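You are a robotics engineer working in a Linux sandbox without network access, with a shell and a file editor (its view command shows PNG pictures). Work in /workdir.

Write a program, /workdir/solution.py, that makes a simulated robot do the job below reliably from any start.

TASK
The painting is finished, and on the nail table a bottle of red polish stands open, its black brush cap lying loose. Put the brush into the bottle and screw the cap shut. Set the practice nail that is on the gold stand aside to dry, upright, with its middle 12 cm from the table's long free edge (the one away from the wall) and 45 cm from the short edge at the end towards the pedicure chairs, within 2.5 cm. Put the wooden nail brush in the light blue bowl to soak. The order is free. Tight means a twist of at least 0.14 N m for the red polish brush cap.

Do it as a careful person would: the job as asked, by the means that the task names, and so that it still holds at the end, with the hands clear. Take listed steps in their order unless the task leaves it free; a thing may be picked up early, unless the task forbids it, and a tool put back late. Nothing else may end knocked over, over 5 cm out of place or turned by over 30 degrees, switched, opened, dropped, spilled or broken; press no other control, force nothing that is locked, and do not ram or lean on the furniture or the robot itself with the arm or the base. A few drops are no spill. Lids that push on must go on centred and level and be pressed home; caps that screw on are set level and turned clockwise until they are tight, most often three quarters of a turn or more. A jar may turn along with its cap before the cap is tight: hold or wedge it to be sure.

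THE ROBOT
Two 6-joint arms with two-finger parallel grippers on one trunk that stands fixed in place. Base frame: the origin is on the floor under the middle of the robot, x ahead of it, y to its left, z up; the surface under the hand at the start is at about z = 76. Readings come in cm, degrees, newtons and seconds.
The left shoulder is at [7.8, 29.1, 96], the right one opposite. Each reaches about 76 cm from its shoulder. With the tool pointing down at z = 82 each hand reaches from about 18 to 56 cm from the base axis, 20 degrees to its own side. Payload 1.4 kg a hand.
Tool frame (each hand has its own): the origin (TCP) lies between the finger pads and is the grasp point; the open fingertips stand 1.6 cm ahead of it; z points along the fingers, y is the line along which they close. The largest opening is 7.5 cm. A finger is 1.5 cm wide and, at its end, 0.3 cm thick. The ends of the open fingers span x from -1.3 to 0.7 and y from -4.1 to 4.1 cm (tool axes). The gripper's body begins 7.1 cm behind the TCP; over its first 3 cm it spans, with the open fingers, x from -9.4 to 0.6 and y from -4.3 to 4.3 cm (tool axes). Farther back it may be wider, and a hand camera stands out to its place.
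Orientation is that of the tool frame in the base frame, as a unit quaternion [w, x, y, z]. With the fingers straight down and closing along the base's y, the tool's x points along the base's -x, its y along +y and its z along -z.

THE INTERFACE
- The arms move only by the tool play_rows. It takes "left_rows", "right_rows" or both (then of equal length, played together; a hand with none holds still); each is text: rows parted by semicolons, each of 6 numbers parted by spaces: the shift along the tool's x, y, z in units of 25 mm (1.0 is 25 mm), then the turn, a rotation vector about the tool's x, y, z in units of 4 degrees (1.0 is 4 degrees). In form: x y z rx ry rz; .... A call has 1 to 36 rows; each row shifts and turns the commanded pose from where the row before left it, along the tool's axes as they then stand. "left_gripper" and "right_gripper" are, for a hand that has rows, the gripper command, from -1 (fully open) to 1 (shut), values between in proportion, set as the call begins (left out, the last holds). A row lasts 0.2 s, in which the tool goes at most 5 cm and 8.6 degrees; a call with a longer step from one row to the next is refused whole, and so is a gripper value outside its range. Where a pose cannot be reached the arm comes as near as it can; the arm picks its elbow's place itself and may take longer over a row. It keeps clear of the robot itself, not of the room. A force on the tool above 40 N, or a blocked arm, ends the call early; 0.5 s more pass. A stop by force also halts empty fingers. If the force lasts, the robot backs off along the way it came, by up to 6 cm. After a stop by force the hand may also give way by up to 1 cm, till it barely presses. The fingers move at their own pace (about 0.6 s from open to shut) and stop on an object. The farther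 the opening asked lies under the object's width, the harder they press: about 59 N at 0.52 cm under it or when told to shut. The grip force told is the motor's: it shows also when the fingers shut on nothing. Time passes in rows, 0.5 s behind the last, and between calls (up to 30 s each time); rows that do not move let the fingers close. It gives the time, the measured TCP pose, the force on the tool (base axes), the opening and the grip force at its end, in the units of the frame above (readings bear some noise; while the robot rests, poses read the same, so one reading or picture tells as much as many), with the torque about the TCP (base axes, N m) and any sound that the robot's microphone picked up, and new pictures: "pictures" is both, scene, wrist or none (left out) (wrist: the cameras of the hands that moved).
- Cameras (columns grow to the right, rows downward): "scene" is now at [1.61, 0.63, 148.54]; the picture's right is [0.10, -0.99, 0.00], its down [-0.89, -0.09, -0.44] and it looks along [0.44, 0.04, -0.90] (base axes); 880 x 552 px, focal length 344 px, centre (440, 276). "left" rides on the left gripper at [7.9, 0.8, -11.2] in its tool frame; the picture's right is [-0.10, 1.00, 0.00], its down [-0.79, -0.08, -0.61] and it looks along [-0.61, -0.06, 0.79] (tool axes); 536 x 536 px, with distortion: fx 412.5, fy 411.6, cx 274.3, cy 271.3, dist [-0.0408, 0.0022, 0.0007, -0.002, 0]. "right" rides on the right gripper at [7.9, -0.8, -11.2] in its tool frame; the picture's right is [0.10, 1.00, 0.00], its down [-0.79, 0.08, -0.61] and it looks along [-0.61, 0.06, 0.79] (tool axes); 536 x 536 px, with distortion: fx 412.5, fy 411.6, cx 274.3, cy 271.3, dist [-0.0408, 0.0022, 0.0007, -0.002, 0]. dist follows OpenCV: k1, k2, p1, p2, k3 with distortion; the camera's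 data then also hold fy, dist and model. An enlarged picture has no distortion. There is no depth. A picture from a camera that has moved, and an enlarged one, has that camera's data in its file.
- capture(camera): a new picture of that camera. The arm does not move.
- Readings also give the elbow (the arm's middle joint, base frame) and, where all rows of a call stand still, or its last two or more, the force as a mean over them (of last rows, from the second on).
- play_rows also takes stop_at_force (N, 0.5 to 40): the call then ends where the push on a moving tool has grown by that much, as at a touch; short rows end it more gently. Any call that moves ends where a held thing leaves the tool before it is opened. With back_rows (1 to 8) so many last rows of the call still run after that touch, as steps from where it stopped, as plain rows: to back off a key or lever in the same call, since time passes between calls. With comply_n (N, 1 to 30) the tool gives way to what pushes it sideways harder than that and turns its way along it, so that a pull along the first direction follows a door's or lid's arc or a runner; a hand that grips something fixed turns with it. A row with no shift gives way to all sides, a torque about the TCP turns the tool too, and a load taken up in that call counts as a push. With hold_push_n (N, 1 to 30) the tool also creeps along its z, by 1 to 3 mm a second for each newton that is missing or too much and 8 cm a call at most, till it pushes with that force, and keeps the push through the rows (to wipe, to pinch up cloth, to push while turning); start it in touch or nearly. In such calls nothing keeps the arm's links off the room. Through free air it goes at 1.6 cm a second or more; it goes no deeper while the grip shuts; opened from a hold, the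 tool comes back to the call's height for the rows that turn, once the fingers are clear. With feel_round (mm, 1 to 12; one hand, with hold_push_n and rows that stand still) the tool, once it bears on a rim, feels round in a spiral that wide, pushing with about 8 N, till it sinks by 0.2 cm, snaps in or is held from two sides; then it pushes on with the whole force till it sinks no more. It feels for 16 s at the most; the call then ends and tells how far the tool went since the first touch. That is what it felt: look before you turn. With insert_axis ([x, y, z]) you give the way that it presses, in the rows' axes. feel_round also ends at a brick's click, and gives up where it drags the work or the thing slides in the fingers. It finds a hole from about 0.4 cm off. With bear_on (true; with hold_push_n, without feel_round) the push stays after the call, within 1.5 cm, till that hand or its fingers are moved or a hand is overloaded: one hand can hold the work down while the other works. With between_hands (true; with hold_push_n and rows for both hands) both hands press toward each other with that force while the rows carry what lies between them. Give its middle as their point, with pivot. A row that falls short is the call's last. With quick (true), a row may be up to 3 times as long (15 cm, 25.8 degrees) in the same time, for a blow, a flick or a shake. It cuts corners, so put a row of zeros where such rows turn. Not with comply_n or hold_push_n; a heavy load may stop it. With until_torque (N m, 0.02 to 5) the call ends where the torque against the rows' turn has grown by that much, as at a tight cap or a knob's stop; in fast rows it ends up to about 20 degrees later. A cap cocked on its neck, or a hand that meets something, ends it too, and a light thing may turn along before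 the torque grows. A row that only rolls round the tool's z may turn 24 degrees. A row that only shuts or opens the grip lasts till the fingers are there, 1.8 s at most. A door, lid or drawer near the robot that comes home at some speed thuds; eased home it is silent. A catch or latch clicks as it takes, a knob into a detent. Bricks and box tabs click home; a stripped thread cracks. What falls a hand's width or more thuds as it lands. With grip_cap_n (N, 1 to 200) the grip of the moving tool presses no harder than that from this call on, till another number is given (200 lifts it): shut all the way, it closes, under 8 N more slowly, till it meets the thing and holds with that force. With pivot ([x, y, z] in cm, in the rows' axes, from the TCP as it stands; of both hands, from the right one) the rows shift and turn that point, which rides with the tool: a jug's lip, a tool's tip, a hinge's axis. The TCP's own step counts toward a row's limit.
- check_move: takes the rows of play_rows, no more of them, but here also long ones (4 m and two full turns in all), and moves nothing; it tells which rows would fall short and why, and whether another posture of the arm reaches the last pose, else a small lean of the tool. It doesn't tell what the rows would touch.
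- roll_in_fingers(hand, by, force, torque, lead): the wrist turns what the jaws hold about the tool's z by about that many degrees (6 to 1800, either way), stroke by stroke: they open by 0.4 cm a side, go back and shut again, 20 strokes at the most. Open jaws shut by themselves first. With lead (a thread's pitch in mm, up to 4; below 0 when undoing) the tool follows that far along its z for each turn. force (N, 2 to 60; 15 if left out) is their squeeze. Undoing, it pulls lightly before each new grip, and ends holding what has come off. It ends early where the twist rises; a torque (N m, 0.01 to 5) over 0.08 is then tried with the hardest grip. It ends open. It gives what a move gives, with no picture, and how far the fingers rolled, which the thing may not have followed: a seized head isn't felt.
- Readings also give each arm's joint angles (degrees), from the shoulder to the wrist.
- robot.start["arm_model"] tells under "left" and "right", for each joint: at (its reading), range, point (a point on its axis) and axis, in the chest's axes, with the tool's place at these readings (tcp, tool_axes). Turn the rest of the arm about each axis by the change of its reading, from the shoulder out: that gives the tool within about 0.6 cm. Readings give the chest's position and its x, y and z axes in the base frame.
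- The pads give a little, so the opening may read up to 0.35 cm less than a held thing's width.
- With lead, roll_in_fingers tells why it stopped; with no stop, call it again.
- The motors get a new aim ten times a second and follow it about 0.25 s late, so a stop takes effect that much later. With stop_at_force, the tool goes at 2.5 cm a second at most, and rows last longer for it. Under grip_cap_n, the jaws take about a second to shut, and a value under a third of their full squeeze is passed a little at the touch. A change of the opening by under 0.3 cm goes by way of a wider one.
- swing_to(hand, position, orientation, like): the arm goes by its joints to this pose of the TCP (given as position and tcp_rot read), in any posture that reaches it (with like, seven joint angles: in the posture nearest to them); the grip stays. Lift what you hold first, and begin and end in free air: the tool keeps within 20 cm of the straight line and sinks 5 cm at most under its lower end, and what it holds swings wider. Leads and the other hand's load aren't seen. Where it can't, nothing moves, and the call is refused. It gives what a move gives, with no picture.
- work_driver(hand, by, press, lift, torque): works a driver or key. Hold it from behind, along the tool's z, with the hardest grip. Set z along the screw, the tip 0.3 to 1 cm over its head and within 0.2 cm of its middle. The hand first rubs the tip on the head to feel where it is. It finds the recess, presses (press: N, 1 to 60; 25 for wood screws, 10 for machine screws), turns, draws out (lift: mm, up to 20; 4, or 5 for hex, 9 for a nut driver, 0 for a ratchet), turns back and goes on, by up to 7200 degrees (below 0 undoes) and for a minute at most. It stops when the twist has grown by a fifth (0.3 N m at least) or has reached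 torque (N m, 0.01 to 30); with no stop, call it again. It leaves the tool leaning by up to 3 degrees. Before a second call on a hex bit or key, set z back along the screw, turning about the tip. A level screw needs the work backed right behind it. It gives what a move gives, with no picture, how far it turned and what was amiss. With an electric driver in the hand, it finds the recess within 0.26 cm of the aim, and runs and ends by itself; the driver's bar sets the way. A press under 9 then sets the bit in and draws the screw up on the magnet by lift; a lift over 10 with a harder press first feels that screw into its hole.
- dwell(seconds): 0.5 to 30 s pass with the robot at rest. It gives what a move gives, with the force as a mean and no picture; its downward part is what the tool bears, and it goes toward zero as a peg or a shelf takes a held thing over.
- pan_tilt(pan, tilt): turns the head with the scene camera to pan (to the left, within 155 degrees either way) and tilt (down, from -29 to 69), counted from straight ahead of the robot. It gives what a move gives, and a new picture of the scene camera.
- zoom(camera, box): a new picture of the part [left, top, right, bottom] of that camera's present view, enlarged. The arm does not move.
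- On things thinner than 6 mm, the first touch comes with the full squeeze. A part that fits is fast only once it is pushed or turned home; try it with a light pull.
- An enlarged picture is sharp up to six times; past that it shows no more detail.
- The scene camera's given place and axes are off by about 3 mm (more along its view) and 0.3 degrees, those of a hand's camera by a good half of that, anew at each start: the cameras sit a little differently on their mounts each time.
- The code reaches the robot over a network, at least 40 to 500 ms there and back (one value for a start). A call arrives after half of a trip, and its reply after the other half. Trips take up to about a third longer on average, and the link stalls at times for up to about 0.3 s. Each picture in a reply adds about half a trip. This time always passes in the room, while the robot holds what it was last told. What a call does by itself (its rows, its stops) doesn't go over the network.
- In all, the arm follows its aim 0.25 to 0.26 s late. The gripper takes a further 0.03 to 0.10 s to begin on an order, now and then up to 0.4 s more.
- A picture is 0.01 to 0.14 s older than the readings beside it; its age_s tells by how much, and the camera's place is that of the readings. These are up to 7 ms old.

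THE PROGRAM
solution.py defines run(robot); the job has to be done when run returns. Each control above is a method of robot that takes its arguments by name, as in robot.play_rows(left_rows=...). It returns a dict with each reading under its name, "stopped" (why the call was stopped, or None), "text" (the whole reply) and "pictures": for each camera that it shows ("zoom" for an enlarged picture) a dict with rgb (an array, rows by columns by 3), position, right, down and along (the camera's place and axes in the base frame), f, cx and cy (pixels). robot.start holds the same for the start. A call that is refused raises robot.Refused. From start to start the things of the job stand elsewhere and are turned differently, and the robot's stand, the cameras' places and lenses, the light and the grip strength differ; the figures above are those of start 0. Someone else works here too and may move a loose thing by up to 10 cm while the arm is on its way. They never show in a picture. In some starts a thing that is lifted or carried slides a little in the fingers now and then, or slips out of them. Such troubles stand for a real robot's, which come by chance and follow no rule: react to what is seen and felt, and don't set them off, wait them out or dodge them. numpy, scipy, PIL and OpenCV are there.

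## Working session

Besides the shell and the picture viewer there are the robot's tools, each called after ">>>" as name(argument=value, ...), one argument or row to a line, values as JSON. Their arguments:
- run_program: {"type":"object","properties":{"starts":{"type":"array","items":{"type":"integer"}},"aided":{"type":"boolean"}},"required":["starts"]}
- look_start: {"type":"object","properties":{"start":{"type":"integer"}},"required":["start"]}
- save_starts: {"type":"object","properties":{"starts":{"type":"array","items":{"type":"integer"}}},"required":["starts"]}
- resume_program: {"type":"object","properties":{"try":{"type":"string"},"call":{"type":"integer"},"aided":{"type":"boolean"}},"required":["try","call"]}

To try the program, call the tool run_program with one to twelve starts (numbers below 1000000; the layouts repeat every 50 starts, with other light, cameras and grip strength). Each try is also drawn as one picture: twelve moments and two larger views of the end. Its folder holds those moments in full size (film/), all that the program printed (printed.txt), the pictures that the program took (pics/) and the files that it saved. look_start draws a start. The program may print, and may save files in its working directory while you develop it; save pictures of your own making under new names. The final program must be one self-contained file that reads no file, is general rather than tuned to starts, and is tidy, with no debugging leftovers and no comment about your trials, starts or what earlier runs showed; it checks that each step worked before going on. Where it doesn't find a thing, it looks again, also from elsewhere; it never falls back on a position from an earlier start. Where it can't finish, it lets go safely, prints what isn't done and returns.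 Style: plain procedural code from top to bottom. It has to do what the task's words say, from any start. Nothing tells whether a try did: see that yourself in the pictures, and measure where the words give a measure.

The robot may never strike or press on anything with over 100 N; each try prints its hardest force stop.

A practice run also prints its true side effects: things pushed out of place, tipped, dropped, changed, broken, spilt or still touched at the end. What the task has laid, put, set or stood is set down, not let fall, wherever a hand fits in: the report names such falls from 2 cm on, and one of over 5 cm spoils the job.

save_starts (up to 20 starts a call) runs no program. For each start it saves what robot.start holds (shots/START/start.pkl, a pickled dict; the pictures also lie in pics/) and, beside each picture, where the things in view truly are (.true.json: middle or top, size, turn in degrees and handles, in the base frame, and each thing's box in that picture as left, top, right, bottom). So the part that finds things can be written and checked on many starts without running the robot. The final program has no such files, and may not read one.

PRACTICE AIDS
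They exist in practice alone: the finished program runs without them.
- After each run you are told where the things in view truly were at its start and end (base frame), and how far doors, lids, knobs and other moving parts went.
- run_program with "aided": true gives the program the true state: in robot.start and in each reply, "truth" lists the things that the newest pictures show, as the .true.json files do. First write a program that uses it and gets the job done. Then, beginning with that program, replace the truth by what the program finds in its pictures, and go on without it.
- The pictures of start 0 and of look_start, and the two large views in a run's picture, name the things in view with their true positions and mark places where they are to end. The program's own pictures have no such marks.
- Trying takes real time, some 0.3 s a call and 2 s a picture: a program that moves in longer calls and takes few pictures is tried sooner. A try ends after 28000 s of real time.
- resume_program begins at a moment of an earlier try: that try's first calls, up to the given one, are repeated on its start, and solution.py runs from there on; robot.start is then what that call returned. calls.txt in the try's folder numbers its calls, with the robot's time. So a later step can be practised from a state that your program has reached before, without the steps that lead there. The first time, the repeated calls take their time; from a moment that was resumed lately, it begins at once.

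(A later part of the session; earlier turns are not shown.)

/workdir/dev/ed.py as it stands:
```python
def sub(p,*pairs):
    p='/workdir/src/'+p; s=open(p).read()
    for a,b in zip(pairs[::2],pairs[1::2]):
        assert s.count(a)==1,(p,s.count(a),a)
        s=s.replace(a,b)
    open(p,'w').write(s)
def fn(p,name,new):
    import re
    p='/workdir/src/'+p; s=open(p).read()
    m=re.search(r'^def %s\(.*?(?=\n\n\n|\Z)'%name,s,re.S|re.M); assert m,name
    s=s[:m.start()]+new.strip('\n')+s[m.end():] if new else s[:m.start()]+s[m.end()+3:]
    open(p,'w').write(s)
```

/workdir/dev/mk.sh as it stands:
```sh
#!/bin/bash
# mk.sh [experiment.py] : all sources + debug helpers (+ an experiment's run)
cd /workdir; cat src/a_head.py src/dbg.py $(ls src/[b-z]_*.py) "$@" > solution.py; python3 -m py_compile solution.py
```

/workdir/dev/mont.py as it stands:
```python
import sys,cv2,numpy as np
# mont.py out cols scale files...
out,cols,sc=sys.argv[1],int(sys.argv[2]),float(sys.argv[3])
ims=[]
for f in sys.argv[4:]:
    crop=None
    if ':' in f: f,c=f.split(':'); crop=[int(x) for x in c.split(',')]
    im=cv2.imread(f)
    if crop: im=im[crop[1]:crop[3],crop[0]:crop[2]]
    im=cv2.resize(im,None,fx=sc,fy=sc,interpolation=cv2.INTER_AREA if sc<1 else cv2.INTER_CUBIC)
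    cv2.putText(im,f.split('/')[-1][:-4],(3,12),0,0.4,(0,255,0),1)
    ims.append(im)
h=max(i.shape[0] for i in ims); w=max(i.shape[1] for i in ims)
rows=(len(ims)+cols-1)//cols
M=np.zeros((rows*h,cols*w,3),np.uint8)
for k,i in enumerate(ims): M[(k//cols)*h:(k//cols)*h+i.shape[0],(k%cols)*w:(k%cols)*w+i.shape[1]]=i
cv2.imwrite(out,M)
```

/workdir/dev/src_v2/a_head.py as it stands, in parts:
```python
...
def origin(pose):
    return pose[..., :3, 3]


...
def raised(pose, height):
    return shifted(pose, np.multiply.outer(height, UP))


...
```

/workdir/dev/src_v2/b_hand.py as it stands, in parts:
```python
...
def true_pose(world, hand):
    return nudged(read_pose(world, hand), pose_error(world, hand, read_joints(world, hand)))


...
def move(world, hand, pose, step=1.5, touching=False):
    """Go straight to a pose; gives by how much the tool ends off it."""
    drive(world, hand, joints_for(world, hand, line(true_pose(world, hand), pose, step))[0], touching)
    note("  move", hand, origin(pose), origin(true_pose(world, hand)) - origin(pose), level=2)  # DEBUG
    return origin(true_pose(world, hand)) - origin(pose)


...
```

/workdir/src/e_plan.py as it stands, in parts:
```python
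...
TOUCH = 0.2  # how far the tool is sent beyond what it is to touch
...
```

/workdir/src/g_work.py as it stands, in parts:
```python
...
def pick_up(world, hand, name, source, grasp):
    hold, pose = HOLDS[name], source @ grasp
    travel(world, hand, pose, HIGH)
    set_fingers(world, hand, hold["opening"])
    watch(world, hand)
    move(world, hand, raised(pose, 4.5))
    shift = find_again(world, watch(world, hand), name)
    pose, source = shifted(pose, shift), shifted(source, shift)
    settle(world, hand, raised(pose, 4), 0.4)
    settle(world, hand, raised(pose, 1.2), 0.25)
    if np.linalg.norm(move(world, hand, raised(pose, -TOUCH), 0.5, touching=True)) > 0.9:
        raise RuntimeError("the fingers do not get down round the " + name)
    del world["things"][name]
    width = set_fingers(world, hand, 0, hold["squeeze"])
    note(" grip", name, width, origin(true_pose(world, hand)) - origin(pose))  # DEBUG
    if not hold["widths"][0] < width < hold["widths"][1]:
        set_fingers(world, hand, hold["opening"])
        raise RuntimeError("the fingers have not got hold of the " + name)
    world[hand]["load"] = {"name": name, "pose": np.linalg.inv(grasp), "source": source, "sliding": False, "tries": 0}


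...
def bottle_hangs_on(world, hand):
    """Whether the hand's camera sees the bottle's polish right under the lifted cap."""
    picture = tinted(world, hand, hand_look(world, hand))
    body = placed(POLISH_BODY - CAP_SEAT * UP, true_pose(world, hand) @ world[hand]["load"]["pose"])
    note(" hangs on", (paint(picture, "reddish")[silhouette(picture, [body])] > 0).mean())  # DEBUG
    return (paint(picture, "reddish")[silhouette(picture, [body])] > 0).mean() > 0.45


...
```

>>> run_program(
  starts=[1006,1010,1011,1012],
  aided=true,
)

```text
start 1006: the program ran to its end; ended at 311 s after 181 calls; force stops 0; side effects: none; picture: runs/047_start1006/film.png
truly, at the start (base frame, cm): red polish middle [56.8, 7.6, 78.4], turned -80.0 degrees; practice nail on the gold stand middle [52.8, -2.1, 77.3], turned -52.0 degrees; nail table top [65.5, -7.5, 76.0], turned 0.0 degrees; nail brush middle [65.8, 21.4, 77.7], turned 53.0 degrees; soak bowl middle [46.4, -20.4, 78.8], turned 59.0 degrees; red polish brush cap middle [45.3, -10.1, 77.1], turned 0.0 degrees; pink polish brush cap middle [60.0, 0.0, 80.2], turned -90.0 degrees; pink polish middle [60.0, 0.0, 78.4], turned -90.0 degrees; coral polish brush cap middle [66.0, -7.0, 80.2], turned -70.0 degrees; practice nail on the grey stand middle [59.7, -23.5, 77.3], turned 0.0 degrees
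truly, at the end (base frame, cm): red polish middle [56.8, 7.6, 78.4], turned -80.0 degrees; practice nail on the gold stand middle [52.8, -2.1, 77.3], turned -52.0 degrees; nail table top [65.5, -7.5, 76.0], turned 0.0 degrees; nail brush middle [65.8, 21.4, 77.7], turned 53.0 degrees; soak bowl middle [46.4, -20.4, 78.8], turned 59.0 degrees
truly, parts that move: nail lamp key slides from 0 (shut) to 2 (open) mm: -0 at the start, -0 to -0 on the way, -0 at the end
Setback in screwing the red polish shut: the cap does not go down on the bottle.
cap on

start 1010: the program ran to its end; ended at 241 s after 177 calls; force stops 0; side effects: none; picture: runs/047_start1010/film.png
truly, at the start (base frame, cm): red polish middle [38.2, 6.8, 78.4], turned -157.0 degrees; practice nail on the gold stand middle [46.5, -6.1, 77.3], turned 38.0 degrees; nail table top [60.5, -2.5, 76.0], turned 0.0 degrees; nail brush middle [64.4, 9.3, 77.7], turned 14.0 degrees; soak bowl middle [32.0, -15.6, 78.8], turned 127.0 degrees; red polish brush cap middle [40.3, -5.1, 77.1], turned 0.0 degrees; pink polish brush cap middle [55.0, 5.0, 80.2], turned -90.0 degrees; pink polish middle [55.0, 5.0, 78.4], turned -90.0 degrees; practice nail on the grey stand middle [54.7, -18.5, 77.3], turned 0.0 degrees; coral polish brush cap middle [61.0, -2.0, 80.2], turned -70.0 degrees; coral polish middle [61.0, -2.0, 78.4], turned -70.0 degrees; practice nail on the black stand middle [55.9, -26.0, 77.3], turned 0.0 degrees
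truly, at the end (base frame, cm): red polish middle [38.4, 7.1, 78.4], turned -157.0 degrees; practice nail on the gold stand middle [46.5, -6.1, 77.3], turned 38.0 degrees; nail table top [60.5, -2.5, 76.0], turned 0.0 degrees; nail brush middle [64.4, 9.3, 77.7], turned 14.0 degrees; soak bowl middle [32.0, -15.6, 78.8], turned 127.0 degrees
truly, parts that move: nail lamp key slides from 0 (shut) to 2 (open) mm: -0 at the start, -0 to -0 on the way, -0 at the end
Setback in screwing the red polish shut: the cap does not go down on the bottle.
cap on

start 1011: the program ran to its end; ended at 328 s after 209 calls; force stops 0; side effects: none; picture: runs/047_start1011/film.png
truly, at the start (base frame, cm): red polish middle [40.7, 17.9, 78.4], turned -7.0 degrees; practice nail on the gold stand middle [56.1, 4.4, 77.3], turned 132.0 degrees; nail table top [65.8, 12.7, 76.0], turned 45.0 degrees; nail brush middle [33.7, 29.5, 77.7], turned 12.0 degrees; soak bowl middle [60.9, -22.9, 78.8], turned -10.0 degrees; pink polish brush cap middle [56.6, 14.1, 80.2], turned -45.0 degrees; nail lamp key middle [53.7, 39.6, 85.9], slid to -0.0 (shut 0.0, open 0.2); pink polish middle [56.6, 14.1, 78.4], turned -45.0 degrees; red polish brush cap middle [53.3, -3.4, 77.1], turned 45.0 degrees; coral polish brush cap middle [65.8, 13.4, 80.2], turned -25.0 degrees; nail lamp middle [56.6, 42.4, 80.8], turned 45.0 degrees; yellow hand towel middle [28.7, 54.4, 76.3], its own corners [[28.3, 32.9, 76.3], [48.7, 52.5, 76.3], [29.5, 73.9, 76.3], [9.1, 54.3, 76.3]], 100% lying open; coral polish middle [65.8, 13.4, 78.4], turned -25.0 degrees
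truly, at the end (base frame, cm): red polish middle [40.5, 17.9, 78.4], turned -8.0 degrees; practice nail on the gold stand middle [56.1, 4.4, 77.3], turned 132.0 degrees; nail table top [65.8, 12.7, 76.0], turned 45.0 degrees; nail brush middle [33.7, 29.5, 77.7], turned 12.0 degrees; soak bowl middle [60.9, -22.9, 78.8], turned -10.0 degrees
truly, parts that move: nail lamp key slides from 0 (shut) to 2 (open) mm: -0 at the start, -0 to -0 on the way, -0 at the end; massage lotion pump slides from 0 (shut) to 13 (open) mm: -0 at the start, -0 to -0 on the way, -0 at the end
Setback in screwing the red polish shut: the cap does not go down on the bottle.
cap on

start 1012: the program ran to its end; ended at 318 s after 192 calls; force stops 0; side effects: none; picture: runs/047_start1012/film.png
truly, at the start (base frame, cm): red polish middle [50.6, -4.5, 78.4], turned -13.0 degrees; practice nail on the gold stand middle [64.0, -15.0, 77.3], turned -123.0 degrees; nail table top [70.5, -12.5, 76.0], turned 0.0 degrees; nail brush middle [61.3, 3.0, 77.7], turned -42.0 degrees; soak bowl middle [48.6, -34.2, 78.8], turned 102.0 degrees; red polish brush cap middle [50.3, -15.1, 77.1], turned 0.0 degrees; practice nail on the grey stand middle [64.7, -28.5, 77.3], turned 0.0 degrees; pink polish brush cap middle [65.0, -5.0, 80.2], turned -90.0 degrees; practice nail on the black stand middle [65.9, -36.0, 77.3], turned 0.0 degrees; pink polish middle [65.0, -5.0, 78.4], turned -90.0 degrees; coral polish brush cap middle [71.0, -12.0, 80.2], turned -70.0 degrees
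truly, at the end (base frame, cm): red polish middle [50.5, -4.5, 78.4], turned -14.0 degrees; practice nail on the gold stand middle [64.0, -15.0, 77.3], turned -123.0 degrees; nail table top [70.5, -12.5, 76.0], turned 0.0 degrees; nail brush middle [61.3, 3.0, 77.7], turned -42.0 degrees; soak bowl middle [48.6, -34.2, 78.8], turned 102.0 degrees
truly, parts that move: nail lamp key slides from 0 (shut) to 2 (open) mm: -0 at the start, -0 to -0 on the way, -0 at the end
Setback in screwing the red polish shut: the cap does not go down on the bottle.
cap on
```

```bash
cd /workdir; grep -hE "hangs|lowered|END" runs/047*/log.txt | tr '\n' ';'; echo; grep -A12 "not got hold" runs/046_start1046/log.txt | grep -v ^look | cut -c1-150; grep -h "grip stand" runs/046*/log.txt runs/03[5-7]*/log.txt | awk '{print $3}' | sort | tr '\n' ' '; echo; grep -Ev "^look|travel|room" runs/046_start1002/log.txt | tail -22 | cut -c1-150; tail -32 runs/046_start1046/calls.txt | tr '\n' ';'; ls runs/046_start1046/pics/*_right.png | tail -6
```

```text
 hangs on 0.10;lowered True; hangs on 0.83;END [(56.8, 7.6, 78.4, -80.0, 0), None]; hangs on 0.06;lowered True; hangs on 0.49;END [(38.4, 7.1, 78.4, -157.0, 0), None]; hangs on 0.07;lowered True; hangs on 0.62;END [(40.5, 17.9, 78.4, -8.0, 0), None]; hangs on 0.12;lowered True; hangs on 0.81;END [(50.5, -4.5, 78.4, -14.0, 0), None];
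SETBACK 786.50 the fingers have not got hold of the stand
survey | stand [60.8 -7.9] [1.3] missing []
 direct stand right [0. 45. 0. 0.] 5.16
  again stand [0. 0.01 -5.83] [1.07]
 grip stand 3.50 [0.09 0.12 0.04]
  travel right 2.00 3.48
 down [-0.09 0.06 0.22]
survey | stand [44.9 14.9] [1.35] missing []
END None
0.00 3.44 3.49 3.50 3.51 3.53 3.55 3.55 3.57 3.57 3.58 3.58 3.58 3.58 3.58 3.59 3.59 3.59 3.59 3.60 3.60 3.60 3.60 3.60 3.60 3.61 3.61 3.61 3.61 3.61 3.62 3.62 3.62 3.63 3.63 3.63 3.64 3.64 3.64 3.65 3.65 3.66 3.66 3.66 3.66 3.67 3.67 
 grip brush 3.54 [-0.18 -0.02 -0.34]
 down [0.12 0.01 0.04]
survey | brush [45.2 -9.6] [1.46] missing []
 direct brush right [0. 15. 0. 0.] 5.67
  again brush [0.01 0.03 0.02] [1.61]
 grip brush 3.56 [-0.25 -0.15 -0.58]
 down [-0.02 -0.04 -0.04]
survey | brush [42.6 -27.7] [1.43] missing []
  again coral bottle [0.1 -0.35 2.4] [1.41]
 grip coral bottle 3.14 [0.31 0.02 -0.05]
 eased coral bottle [0.31 0.5 0.27] [0.14 -0.07 0.24] None
survey | coral bottle [61.5 -10.6] [1.33] missing []
  again pink bottle [0.2 0.32 -1.44] [0.98]
 grip pink bottle 3.29 [-0.05 0.06 -0.35]
 eased pink bottle [0.21 0.29 0.23] [0.22 0.07 0.2] None
survey | pink bottle [53.9 -2.3] [1.48] missing []
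 direct stand left [0. 45. 0. 0.] 5.80
  again stand [-0.03 0.02 1.43] [1.38]
 grip stand 3.61 [0.17 -0.06 -0.14]
 down [0.06 -0.03 -0.]
survey | stand [35.4 20.4] [1.38] missing []
END None
400 795.0 s capture;401 795.7 s zoom;402 796.5 s zoom;403 797.3 s zoom;404 798.0 s zoom;405 799.1 s zoom;406 807.3 s play_rows;407 809.1 s play_rows;408 809.6 s capture;409 810.3 s capture;410 813.1 s play_rows;411 813.7 s capture;412 814.4 s capture;413 815.9 s play_rows;414 817.3 s play_rows;415 819.0 s play_rows;416 821.6 s play_rows;417 826.9 s play_rows;418 827.4 s capture;419 828.2 s capture;420 829.7 s play_rows;421 831.7 s play_rows;422 833.7 s play_rows;423 835.9 s play_rows;424 844.3 s play_rows;425 846.1 s play_rows;426 846.6 s capture;427 847.3 s zoom;428 848.1 s zoom;429 848.9 s zoom;430 849.7 s zoom;431 850.9 s zoom;runs/046_start1046/pics/411_right.png
runs/046_start1046/pics/426_right.png
runs/046_start1046/pics/429_right.png
runs/046_start1046/pics/445_right.png
runs/046_start1046/pics/448_right.png
runs/046_start1046/pics/455_right.png
```

```bash
cd /workdir; sed -i 's/\[silhouette(picture, \[body\])\] > 0).mean() > 0.45/[silhouette(picture, [body])] > 0).mean() > 0.3/' src/g_work.py; for f in runs/046*/more.txt runs/03[4-7]*/more.txt; do grep -E "direct stand|relay|  move|grip stand" $f | awk -v f=${f:5:13} '/direct stand|relay/{k=$0} /  move/{m=$0} /grip stand/{sub(/.*\] \[/,"[",m); sub(/^[^\[]*\[/,"[",k); sub(/\].*/,"]",k); print $3, f, k, m, $4,$5,$6}'; done | sort | awk 'NR<16 || NR%4==0'; p=runs/046_start1046/pics; python3 dev/mont.py pics/a.png 2 0.9 $p/429_right.png $p/448_right.png
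```

```text
0.00 046_start1046 [0. 38. 0. 0.] [-0.02 0.02 0.12] [0.16 0.01 -0.09]
3.44 046_start1005 [0. 51. 0. 0.] [-0.19 -0.16 0.16] [-0. -0.15 -0.04]
3.47 034_start36/m [0. 51. 0. 0.] [0.16 -0.01 0.25] [0.31 0.03 0.]
3.49 036_start12/m [0. 45. 0. 0.] [0.17 -0.01 0.34] [0.51 -0. 0.2]
3.50 046_start1046 [0. 45. 0. 0.] [0.08 0.15 0.25] [0.09 0.12 0.04]
3.51 046_start1009 [0. 51. 0. 0.] [-0.09 -0.01 0.13] [0.11 -0.12 -0.09]
3.52 034_start36/m [0. 51. 0. 0.] [0.03 0.1 0.18] [0.19 0.13 -0.02]
3.53 036_start4/mo [0. 45. 0. 0.] [0.12 0.04 0.16] [0.13 0.04 -0.02]
3.55 035_start39/m [0. 28. 0. 0.] [0.02 0.06 0.11] [0.02 -0.02 -0.31]
3.55 037_start17/m [0. 51. 0. 0.] [-0. -0.08 0.17] [0.07 -0.12 -0.03]
3.57 036_start14/m [0. 45. 0. 0.] [-0.04 -0.06 0.12] [-0.05 -0.07 -0.09]
3.57 036_start35/m [0. 38. 0. 0.] [0.02 0.08 0.28] [0.07 -0.06 0.08]
3.58 034_start33/m [0. 38. 0. 0.] [0.11 0.11 0.43] [0.13 0.07 0.22]
3.58 035_start1/mo [0. 51. 0. 0.] [0.12 0.08 0.26] [0.14 -0.03 0.04]
3.58 035_start53/m [0. 45. 0. 0.] [0.05 0.02 0.33] [0.21 0.12 0.13]
3.58 036_start8/mo [0. 45. 0. 0.] [0.06 -0.07 0.12] [0.22 -0.01 -0.09]
3.59 035_start0/mo [0. 51. 0. 0.] [0.07 0.12 0.37] [0.02 0.26 0.16]
3.60 036_start16/m [0. 51. 0. 0.] [-0.03 -0. 0.15] [0.03 -0.04 -0.1]
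3.60 037_start29/m [0. 38. 0. 0.] [0.06 -0.12 0.08] [0.11 -0.11 -0.12]
3.61 046_start1001 [0. 45. 0. 0.] [-0.01 0.08 0.17] [0.11 0.02 -0.02]
3.62 035_start10/m [0. 28. 0. 0.] [0.13 -0.03 0.22] [0.12 0.01 -0.22]
3.63 034_start9/mo [0. 51. 0. 0.] [0.01 0.01 0.06] [0.02 -0.04 -0.12]
3.64 034_start19/m [0. 0. 0. 0.] [-0.07 0.01 0.34] [0.01 0.02 0.15]
3.65 034_start28/m [0. 0. 0. 0.] [0.09 -0.03 0.3] [0.02 0.01 0.09]
3.66 037_start17/m [0. 51. 0. 0.] [-0.08 -0.03 0.22] [-0.05 -0. 0.03]
3.67 046_start1006 [0. 38. 0. 0.] [0.03 0.29 0.05] [0.01 0.29 -0.15]
```

```bash
cd /workdir; cat > /tmp/ed5.py <<'EOF'
exec(open('/workdir/dev/ed.py').read())
sub('g_work.py','''    if np.linalg.norm(move(world, hand, raised(pose, -TOUCH), 0.5, touching=True)) > 0.9:
''','''    beyond = 0.55 if name == "stand" else TOUCH  # its foot is so flat that the fingertips have to meet the table
    if np.linalg.norm(move(world, hand, raised(pose, -beyond), 0.5, touching=True)) > beyond + 0.7:
''', 'width, origin(true_pose(world, hand)) - origin(pose))  # DEBUG', 'width, origin(true_pose(world, hand)) - origin(pose), world["reply"][hand + "_contact_force"])  # DEBUG')
EOF
python3 /tmp/ed5.py; dev/mk.sh
```

```text
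(no output)
```

>>> run_program(
  starts=[1060,1061,1062,1013,1014,1015,1016,1017,1018,1019,1020,1021],
)

```text
start 1060: the program ran to its end; ended at 491 s after 342 calls; force stops 0; side effects: none; picture: runs/048_start1060/film.png
truly, at the start (base frame, cm): red polish middle [38.2, 6.8, 78.4], turned -157.0 degrees; practice nail on the gold stand middle [46.5, -6.1, 77.3], turned 38.0 degrees; nail table top [60.5, -2.5, 76.0], turned 0.0 degrees; nail brush middle [64.4, 9.3, 77.7], turned 14.0 degrees; soak bowl middle [32.0, -15.6, 78.8], turned 127.0 degrees; red polish brush cap middle [40.3, -5.1, 77.1], turned 0.0 degrees; pink polish brush cap middle [55.0, 5.0, 80.2], turned -90.0 degrees; pink polish middle [55.0, 5.0, 78.4], turned -90.0 degrees; coral polish brush cap middle [61.0, -2.0, 80.2], turned -70.0 degrees; practice nail on the grey stand middle [54.7, -18.5, 77.3], turned 0.0 degrees; coral polish middle [61.0, -2.0, 78.4], turned -70.0 degrees; practice nail on the black stand middle [55.9, -26.0, 77.3], turned 0.0 degrees
truly, at the end (base frame, cm): red polish middle [38.7, 6.8, 78.4], turned -163.0 degrees; practice nail on the gold stand middle [35.1, 25.1, 77.3], turned 84.0 degrees; nail table top [60.5, -2.5, 76.0], turned 0.0 degrees; nail brush middle [32.0, -15.7, 79.4], turned -47.0 degrees; soak bowl middle [32.0, -15.6, 78.8], turned 127.0 degrees
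truly, parts that move: nail lamp key slides from 0 (shut) to 2 (open) mm: -0 at the start, -0 to -0 on the way, -0 at the end; sanitiser spray trigger turns from 0 (shut) to 20 (open) degrees: -0 at the start, -0 to -0 on the way, -0 at the end
The cap is tight after 382 degrees, at 0.59 N m.
All three jobs are done.

start 1061: the program ran to its end; ended at 557 s after 378 calls; force stops 0; side effects: none; picture: runs/048_start1061/film.png
truly, at the start (base frame, cm): red polish middle [40.7, 17.9, 78.4], turned -7.0 degrees; practice nail on the gold stand middle [56.1, 4.4, 77.3], turned 132.0 degrees; nail table top [65.8, 12.7, 76.0], turned 45.0 degrees; nail brush middle [33.7, 29.5, 77.7], turned 12.0 degrees; soak bowl middle [60.9, -22.9, 78.8], turned -10.0 degrees; pink polish brush cap middle [56.6, 14.1, 80.2], turned -45.0 degrees; pink polish middle [56.6, 14.1, 78.4], turned -45.0 degrees; red polish brush cap middle [53.3, -3.4, 77.1], turned 45.0 degrees; nail lamp middle [56.6, 42.4, 80.8], turned 45.0 degrees; yellow hand towel middle [28.7, 54.4, 76.3], its own corners [[28.3, 32.9, 76.3], [48.7, 52.5, 76.3], [29.5, 73.9, 76.3], [9.1, 54.3, 76.3]], 100% lying open; coral polish brush cap middle [65.8, 13.4, 80.2], turned -25.0 degrees; coral polish middle [65.8, 13.4, 78.4], turned -25.0 degrees
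truly, at the end (base frame, cm): red polish middle [41.1, 18.0, 78.4], turned -22.0 degrees; practice nail on the gold stand middle [28.4, 14.0, 77.3], turned 26.0 degrees; nail table top [65.8, 12.7, 76.0], turned 45.0 degrees; nail brush middle [60.9, -22.9, 79.4], turned 179.0 degrees; soak bowl middle [60.9, -22.9, 78.8], turned -10.0 degrees
truly, parts that move: nail lamp key slides from 0 (shut) to 2 (open) mm: -0 at the start, -0 to -0 on the way, -0 at the end; massage lotion pump slides from 0 (shut) to 13 (open) mm: -0 at the start, -0 to -0 on the way, -0 at the end; dial turns from 0 (shut) to 355 (open) degrees: 0 at the start, 0 to 0 on the way, 0 at the end
The cap is tight after 367 degrees, at 0.69 N m.
Setback in putting the nail brush in the bowl: the brush is no longer where it was.
All three jobs are done.

start 1062: the program ran to its end; ended at 612 s after 330 calls; force stops 0; side effects: none; picture: runs/048_start1062/film.png
truly, at the start (base frame, cm): red polish middle [50.6, -4.5, 78.4], turned -13.0 degrees; practice nail on the gold stand middle [64.0, -15.0, 77.3], turned -123.0 degrees; nail table top [70.5, -12.5, 76.0], turned 0.0 degrees; nail brush middle [61.3, 3.0, 77.7], turned -42.0 degrees; soak bowl middle [48.6, -34.2, 78.8], turned 102.0 degrees; red polish brush cap middle [50.3, -15.1, 77.1], turned 0.0 degrees; pink polish brush cap middle [65.0, -5.0, 80.2], turned -90.0 degrees
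truly, at the end (base frame, cm): red polish middle [51.2, -4.4, 78.4], turned -14.0 degrees; practice nail on the gold stand middle [44.7, 15.8, 77.3], turned -99.0 degrees; nail table top [70.5, -12.5, 76.0], turned 0.0 degrees; nail brush middle [48.3, -34.1, 79.3], turned 92.0 degrees; soak bowl middle [48.6, -34.2, 78.8], turned 102.0 degrees
truly, parts that move: nail lamp key slides from 0 (shut) to 2 (open) mm: -0 at the start, -0 to -0 on the way, -0 at the end
The cap is tight after 370 degrees, at 0.68 N m.
All three jobs are done.

start 1013: the program ran to its end; ended at 468 s after 317 calls; force stops 0; side effects: none; picture: runs/048_start1013/film.png
truly, at the start (base frame, cm): red polish middle [38.9, 2.1, 78.4], turned -89.0 degrees; practice nail on the gold stand middle [53.8, 4.6, 77.3], turned -178.0 degrees; nail table top [65.5, -2.5, 76.0], turned 0.0 degrees; nail brush middle [65.8, 22.8, 77.7], turned 140.0 degrees; soak bowl middle [42.7, -20.9, 78.8], turned -55.0 degrees; red polish brush cap middle [45.3, -5.1, 77.1], turned 0.0 degrees; pink polish brush cap middle [60.0, 5.0, 80.2], turned -90.0 degrees; pink polish middle [60.0, 5.0, 78.4], turned -90.0 degrees; practice nail on the grey stand middle [59.7, -18.5, 77.3], turned 0.0 degrees; coral polish brush cap middle [66.0, -2.0, 80.2], turned -70.0 degrees
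truly, at the end (base frame, cm): red polish middle [39.7, 2.4, 78.4], turned -87.0 degrees; practice nail on the gold stand middle [40.1, 24.6, 77.3], turned -168.0 degrees; nail table top [65.5, -2.5, 76.0], turned 0.0 degrees; nail brush middle [42.5, -20.9, 79.4], turned 149.0 degrees; soak bowl middle [42.7, -20.9, 78.8], turned -55.0 degrees
truly, parts that move: nail lamp key slides from 0 (shut) to 2 (open) mm: -0 at the start, -0 to -0 on the way, -0 at the end
The cap is tight after 370 degrees, at 0.72 N m.
Setback in putting the nail brush in the bowl: the left arm stopped short (stopped in row 21 (left hand): the held thing left the tool).
All three jobs are done.

start 1014: the program ran to its end; ended at 593 s after 387 calls; force stops 0; side effects: none; picture: runs/048_start1014/film.png
truly, at the start (base frame, cm): red polish middle [54.6, 4.6, 78.4], turned 93.0 degrees; practice nail on the gold stand middle [62.9, -16.3, 77.3], turned 0.0 degrees; nail table top [65.5, -7.5, 76.0], turned 0.0 degrees; nail brush middle [65.9, 15.6, 77.7], turned 50.0 degrees; soak bowl middle [45.6, -18.9, 78.8], turned -112.0 degrees; red polish brush cap middle [45.0, -8.5, 77.1], turned 1.0 degrees; pink polish brush cap middle [60.0, 0.0, 80.2], turned -90.0 degrees; practice nail on the grey stand middle [59.7, -23.5, 77.3], turned 0.0 degrees; pink polish middle [60.0, 0.0, 78.4], turned -90.0 degrees; coral polish brush cap middle [66.0, -7.0, 80.2], turned -70.0 degrees; coral polish middle [66.0, -7.0, 78.4], turned -70.0 degrees; practice nail on the black stand middle [60.9, -31.0, 77.3], turned 0.0 degrees
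truly, at the end (base frame, cm): red polish middle [56.0, 3.8, 78.4], turned 87.0 degrees; practice nail on the gold stand middle [39.8, 20.2, 77.3], turned 13.0 degrees; nail table top [65.5, -7.5, 76.0], turned 0.0 degrees; nail brush middle [45.6, -19.2, 79.4], turned -55.0 degrees; soak bowl middle [45.6, -18.9, 78.8], turned -112.0 degrees
truly, parts that move: nail lamp key slides from 0 (shut) to 2 (open) mm: -0 at the start, -0 to -0 on the way, -0 at the end
The cap is tight after 370 degrees, at 0.58 N m.
Setback in putting the nail brush in the bowl: the brush is no longer where it was.
All three jobs are done.

start 1015: the program ran to its end; ended at 468 s after 310 calls; force stops 0; side effects: none; picture: runs/048_start1015/film.png
truly, at the start (base frame, cm): red polish middle [33.2, 7.1, 78.4], turned -2.0 degrees; practice nail on the gold stand middle [60.7, -13.1, 77.3], turned -66.0 degrees; nail table top [65.5, -7.5, 76.0], turned 0.0 degrees; nail brush middle [60.4, 8.3, 77.7], turned 36.0 degrees; soak bowl middle [40.0, -22.6, 78.8], turned -153.0 degrees; red polish brush cap middle [45.3, -10.1, 77.1], turned 0.0 degrees; pink polish brush cap middle [60.0, 0.0, 80.2], turned -90.0 degrees; pink polish middle [60.0, 0.0, 78.4], turned -90.0 degrees; practice nail on the grey stand middle [59.7, -23.5, 77.3], turned 0.0 degrees; coral polish brush cap middle [66.0, -7.0, 80.2], turned -70.0 degrees
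truly, at the end (base frame, cm): red polish middle [33.5, 6.5, 78.4], turned -7.0 degrees; practice nail on the gold stand middle [39.9, 20.4, 77.3], turned -93.0 degrees; nail table top [65.5, -7.5, 76.0], turned 0.0 degrees; nail brush middle [40.0, -22.8, 79.3], turned -14.0 degrees; soak bowl middle [40.0, -22.6, 78.8], turned -153.0 degrees
truly, parts that move: nail lamp key slides from 0 (shut) to 2 (open) mm: -0 at the start, -0 to -0 on the way, -0 at the end
The cap is tight after 365 degrees, at 0.70 N m.
All three jobs are done.

start 1016: the program ran to its end; ended at 549 s after 332 calls; force stops 0; side effects: none; picture: runs/048_start1016/film.png
truly, at the start (base frame, cm): red polish middle [54.8, 7.3, 78.4], turned 68.0 degrees; practice nail on the gold stand middle [62.3, -8.1, 77.3], turned 144.0 degrees; nail table top [70.5, -2.5, 76.0], turned 0.0 degrees; nail brush middle [62.2, 33.1, 77.7], turned 4.0 degrees; soak bowl middle [42.3, -17.1, 78.8], turned 42.0 degrees; red polish brush cap middle [50.3, -5.1, 77.1], turned 0.0 degrees; pink polish brush cap middle [65.0, 5.0, 80.2], turned -90.0 degrees; pink polish middle [65.0, 5.0, 78.4], turned -90.0 degrees
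truly, at the end (base frame, cm): red polish middle [55.8, 8.0, 78.4], turned 86.0 degrees; practice nail on the gold stand middle [44.9, 25.3, 77.3], turned -146.0 degrees; nail table top [70.5, -2.5, 76.0], turned 0.0 degrees; nail brush middle [42.1, -17.5, 79.4], turned -52.0 degrees; soak bowl middle [42.2, -17.2, 78.8], turned 45.0 degrees
truly, parts that move: nail lamp key slides from 0 (shut) to 2 (open) mm: -0 at the start, -0 to -0 on the way, -0 at the end; massage lotion pump slides from 0 (shut) to 13 (open) mm: -0 at the start, -0 to -0 on the way, -0 at the end
The cap is tight after 365 degrees, at 0.64 N m.
All three jobs are done.

start 1017: the program ran to its end; ended at 497 s after 291 calls; force stops 0; side effects: none; picture: runs/048_start1017/film.png
truly, at the start (base frame, cm): red polish middle [43.8, -1.2, 78.4], turned -79.0 degrees; practice nail on the gold stand middle [59.4, -7.8, 77.3], turned -46.0 degrees; nail table top [70.5, -7.5, 76.0], turned 0.0 degrees; nail brush middle [57.1, 18.8, 77.7], turned 26.0 degrees; soak bowl middle [38.2, -25.8, 78.8], turned -92.0 degrees; red polish brush cap middle [50.3, -10.1, 77.1], turned 0.0 degrees; pink polish brush cap middle [65.0, 0.0, 80.2], turned -90.0 degrees; pink polish middle [65.0, 0.0, 78.4], turned -90.0 degrees
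truly, at the end (base frame, cm): red polish middle [44.6, -0.5, 78.4], turned -92.0 degrees; practice nail on the gold stand middle [44.6, 20.7, 77.3], turned 18.0 degrees; nail table top [70.5, -7.5, 76.0], turned 0.0 degrees; nail brush middle [38.5, -26.3, 79.3], turned -54.0 degrees; soak bowl middle [38.2, -25.8, 78.8], turned -92.0 degrees
truly, parts that move: nail lamp key slides from 0 (shut) to 2 (open) mm: -0 at the start, -0 to -0 on the way, -0 at the end
The cap is tight after 375 degrees, at 0.62 N m.
Setback in putting the nail brush in the bowl: the brush is no longer where it was.
Setback in setting the practice nail aside: the right arm stopped short (stopped in row 11 (right hand): the held thing left the tool).
All three jobs are done.

start 1018: the program ran to its end; ended at 478 s after 304 calls; force stops 0; side effects: none; picture: runs/048_start1018/film.png
truly, at the start (base frame, cm): red polish middle [38.8, 14.0, 78.4], turned -101.0 degrees; practice nail on the gold stand middle [54.0, -5.4, 77.3], turned 58.0 degrees; nail table top [65.5, -7.5, 76.0], turned 0.0 degrees; nail brush middle [61.8, 25.5, 77.7], turned -121.0 degrees; soak bowl middle [44.1, -18.7, 78.8], turned -148.0 degrees; red polish brush cap middle [45.4, -6.1, 77.1], turned -1.0 degrees; pink polish brush cap middle [60.0, 0.0, 80.2], turned -90.0 degrees; pink polish middle [60.0, 0.0, 78.4], turned -90.0 degrees; coral polish brush cap middle [66.0, -7.0, 80.2], turned -70.0 degrees; practice nail on the grey stand middle [59.7, -23.5, 77.3], turned 0.0 degrees
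truly, at the end (base frame, cm): red polish middle [38.3, 13.9, 78.4], turned -100.0 degrees; practice nail on the gold stand middle [40.0, 20.7, 77.3], turned 41.0 degrees; nail table top [65.5, -7.5, 76.0], turned 0.0 degrees; nail brush middle [44.0, -18.4, 79.3], turned 149.0 degrees; soak bowl middle [44.1, -18.7, 78.8], turned -148.0 degrees
truly, parts that move: nail lamp key slides from 0 (shut) to 2 (open) mm: -0 at the start, -0 to -0 on the way, -0 at the end; massage lotion pump slides from 0 (shut) to 13 (open) mm: -0 at the start, -0 to -0 on the way, -0 at the end
The cap is tight after 377 degrees, at 0.68 N m.
Setback in setting the practice nail aside: the stand is no longer where it was.
All three jobs are done.

start 1019: the program ran to its end; ended at 897 s after 494 calls; force stops 0; side effects: none; picture: runs/048_start1019/film.png
truly, at the start (base frame, cm): red polish middle [35.2, -38.7, 78.4], turned -43.0 degrees; practice nail on the gold stand middle [29.3, -40.9, 77.3], turned -150.0 degrees; nail table top [41.0, -51.6, 76.0], turned -45.0 degrees; nail brush middle [60.7, -22.1, 77.7], turned -66.0 degrees; soak bowl middle [6.2, -51.1, 78.8], turned 43.0 degrees; pink polish brush cap middle [42.4, -42.4, 80.2], turned -135.0 degrees; red polish brush cap middle [24.9, -39.1, 77.1], turned -45.0 degrees; pink polish middle [42.4, -42.4, 78.4], turned -135.0 degrees; coral polish brush cap middle [41.7, -51.6, 80.2], turned -115.0 degrees; coral polish middle [41.7, -51.6, 78.4], turned -115.0 degrees; nail lamp key middle [67.9, -39.6, 85.9], slid to -0.0 (shut 0.0, open 0.2); white buffer block middle [54.5, -58.7, 77.2], turned -20.0 degrees
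truly, at the end (base frame, cm): red polish middle [35.9, -39.4, 78.4], turned -15.0 degrees; practice nail on the gold stand middle [42.4, -14.1, 77.3], turned -29.0 degrees; nail table top [41.0, -51.6, 76.0], turned -45.0 degrees; nail brush middle [6.5, -51.3, 79.3], turned -22.0 degrees; soak bowl middle [6.2, -51.1, 78.8], turned 43.0 degrees
truly, parts that move: nail lamp key slides from 0 (shut) to 2 (open) mm: -0 at the start, -0 to -0 on the way, -0 at the end; massage lotion pump slides from 0 (shut) to 13 (open) mm: -0 at the start, -0 to -0 on the way, -0 at the end
The cap is tight after 365 degrees, at 0.60 N m.
Setback in putting the nail brush in the bowl: the right arm stopped short (stopped in row 10 (right hand): the held thing left the tool).
Setback in putting the nail brush in the bowl: the right arm stopped short (stopped in row 10 (right hand): the held thing left the tool).
All three jobs are done.

start 1020: the program ran to its end; ended at 1230 s after 665 calls; force stops 0; side effects: nail brush was let fall 5 cm into its place; picture: runs/048_start1020/film.png
truly, at the start (base frame, cm): red polish middle [40.7, -24.2, 78.4], turned -141.0 degrees; nail table top [41.0, -51.6, 76.0], turned -45.0 degrees; nail brush middle [57.5, -20.6, 77.7], turned 83.0 degrees; soak bowl middle [5.8, -50.2, 78.8], turned -149.0 degrees; pink polish brush cap middle [42.4, -42.4, 80.2], turned -135.0 degrees; pink polish middle [42.4, -42.4, 78.4], turned -135.0 degrees; red polish brush cap middle [24.9, -39.2, 77.1], turned -45.0 degrees; coral polish brush cap middle [41.7, -51.6, 80.2], turned -115.0 degrees; coral polish middle [41.7, -51.6, 78.4], turned -115.0 degrees; white buffer block middle [54.4, -58.7, 77.2], turned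 -20.0 degrees; nail lamp middle [70.7, -42.4, 80.8], turned -45.0 degrees; practice nail on the black stand middle [21.1, -65.0, 77.3], turned -45.0 degrees; practice nail on the blue stand middle [30.4, -71.4, 77.3], turned -45.0 degrees
truly, at the end (base frame, cm): red polish middle [41.2, -23.7, 78.4], turned -140.0 degrees; practice nail on the gold stand middle [22.1, -47.6, 77.3], turned -147.0 degrees; nail table top [41.0, -51.6, 76.0], turned -45.0 degrees; nail brush middle [54.9, -24.5, 77.8], turned 33.0 degrees; soak bowl middle [5.8, -50.2, 78.8], turned -149.0 degrees
truly, parts that move: sanitiser spray trigger turns from 0 (shut) to 20 (open) degrees: -0 at the start, -0 to -0 on the way, -0 at the end; nail lamp key slides from 0 (shut) to 2 (open) mm: -0 at the start, -0 to -0 on the way, -0 at the end; massage lotion pump slides from 0 (shut) to 13 (open) mm: -0 at the start, -0 to -0 on the way, -0 at the end
The cap is tight after 372 degrees, at 0.64 N m.
Setback in putting the nail brush in the bowl: the right arm stopped short (stopped in row 13 (right hand): the held thing left the tool).
Setback in putting the nail brush in the bowl: the brush is no longer where it was.
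Setback in setting the practice nail aside: the brush is no longer where it was.
Setback in setting the practice nail aside: the brush is no longer where it was.
Setback in putting the nail brush in the bowl: the brush is no longer where it was.
Setback in putting the nail brush in the bowl: the brush is no longer where it was.
Setback in setting the practice nail aside: the brush is no longer where it was.
Setback in setting the practice nail aside: the brush is no longer where it was.
Setback in putting the nail brush in the bowl: the right arm stopped short (stopped in row 16 (right hand): the held thing left the tool).
Setback in putting the nail brush in the bowl: the brush is no longer where it was.
Setback in setting the practice nail aside: the brush is no longer where it was.
Setback in setting the practice nail aside: the brush is no longer where it was.
Setback in putting the nail brush in the bowl: the brush is no longer where it was.
Setback in putting the nail brush in the bowl: the brush is no longer where it was.
Setback in setting the practice nail aside: the brush is no longer where it was.
Setback in setting the practice nail aside: the brush is no longer where it was.
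Not done: putting the nail brush in the bowl; setting the practice nail aside.

start 1021: the program ran to its end; ended at 521 s after 353 calls; force stops 0; side effects: none; picture: runs/048_start1021/film.png
truly, at the start (base frame, cm): red polish middle [40.0, 3.1, 78.4], turned -153.0 degrees; practice nail on the gold stand middle [59.1, -12.0, 77.3], turned 52.0 degrees; nail table top [65.5, -7.5, 76.0], turned 0.0 degrees; nail brush middle [67.2, 2.2, 77.7], turned -97.0 degrees; soak bowl middle [35.7, -22.1, 78.8], turned 30.0 degrees; red polish brush cap middle [45.3, -10.1, 77.1], turned 0.0 degrees; pink polish brush cap middle [60.0, 0.0, 80.2], turned -90.0 degrees; practice nail on the grey stand middle [59.7, -23.5, 77.3], turned 0.0 degrees; pink polish middle [60.0, 0.0, 78.4], turned -90.0 degrees; coral polish brush cap middle [66.0, -7.0, 80.2], turned -70.0 degrees; coral polish middle [66.0, -7.0, 78.4], turned -70.0 degrees
truly, at the end (base frame, cm): red polish middle [40.6, 3.2, 78.4], turned -158.0 degrees; practice nail on the gold stand middle [40.0, 20.0, 77.3], turned 63.0 degrees; nail table top [65.5, -7.5, 76.0], turned 0.0 degrees; nail brush middle [35.8, -22.2, 79.4], turned 177.0 degrees; soak bowl middle [35.7, -22.1, 78.8], turned 30.0 degrees
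truly, parts that move: nail lamp key slides from 0 (shut) to 2 (open) mm: -0 at the start, -0 to -0 on the way, -0 at the end
The cap is tight after 382 degrees, at 0.64 N m.
All three jobs are done.
```

```bash
cd /workdir; grep -Ev "^look|dab|room" runs/048_start1020/log.txt | sed -n '/ firm/,$p' | cut -c1-130 | head -70
```

```text
 firm 372.50 [0.07 0.25 0.28 0.49 0.57 0.64] None None
survey missing []
 direct brush right [-15. 28. 0. 0.] 8.50
  again brush [-0.01 -0. 1.33] [1.59]
 grip brush 3.53 [-0.17 0.05 -0.29] [-0.2, 0.8, 2.4]
  travel right 7.50 7.50
STOP right stopped in row 13 (right hand): the held thing left the tool; the commanded pose is now the measured one [] [2.2 46.5 6
SETBACK 578.40 the right arm stopped short (stopped in row 13 (right hand): the held thing left the tool)
survey | brush [59.5 -18.3] [0.91] missing []
 direct brush right [0. 38. 0. 0.] 7.45
   bare brush 0.66
SETBACK 623.00 the brush is no longer where it was
survey missing []
 direct stand right [0. 0. 0. 0.] 3.64
   bare brush 0.66
SETBACK 663.30 the brush is no longer where it was
survey missing []
 direct stand right [0. -15. 0. 0.] 3.73
   bare brush 0.66
SETBACK 703.00 the brush is no longer where it was
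survey missing []
 direct brush right [-15. 28. 0. 0.] 8.51
   bare brush 0.66
SETBACK 744.20 the brush is no longer where it was
survey missing []
 direct brush right [15. 38. 0. 0.] 8.82
   bare brush 0.66
SETBACK 786.40 the brush is no longer where it was
survey missing []
 direct stand right [0. 0. 0. 0.] 3.75
   bare brush 0.66
SETBACK 827.60 the brush is no longer where it was
survey missing []
 direct stand right [0. -15. 0. 0.] 4.13
   bare brush 0.66
SETBACK 867.10 the brush is no longer where it was
survey missing []
plan brush 10.47 11.85 [inf 2.62] [inf 4.09]
 direct brush right [0. 38. 0. 0.] 10.47
   bare brush 0.63
   bare brush 0.54
  again brush [-0.29 0.14 0.72] [0.6]
 grip brush 3.34 [0.04 0. -0.34] [-0.9, -0.4, 2.0]
  travel right 7.50 9.50
STOP right stopped in row 16 (right hand): the held thing left the tool; the commanded pose is now the measured one [] [-2.6 29.2 
SETBACK 922.20 the right arm stopped short (stopped in row 16 (right hand): the held thing left the tool)
survey | brush [54.5 -24.4] [0.94] missing []
 direct brush right [0. 15. 0. 0.] 6.44
   bare brush 0.66
SETBACK 964.70 the brush is no longer where it was
survey missing []
 direct stand right [0. -15. 0. 0.] 4.05
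   bare brush 0.66
SETBACK 1003.70 the brush is no longer where it was
survey missing []
 direct stand right [0. 15. 0. 0.] 4.51
   bare brush 0.66
SETBACK 1043.30 the brush is no longer where it was
survey missing []
 direct brush right [0. 28. 0. 0.] 6.55
   bare brush 0.66
SETBACK 1083.40 the brush is no longer where it was
survey missing []
 direct brush right [15. 28. 0. 0.] 7.53
   bare brush 0.66
SETBACK 1123.90 the brush is no longer where it was
survey missing []
 direct stand right [0. 0. 0. 0.] 4.13
   bare brush 0.66
SETBACK 1162.00 the brush is no longer where it was
```

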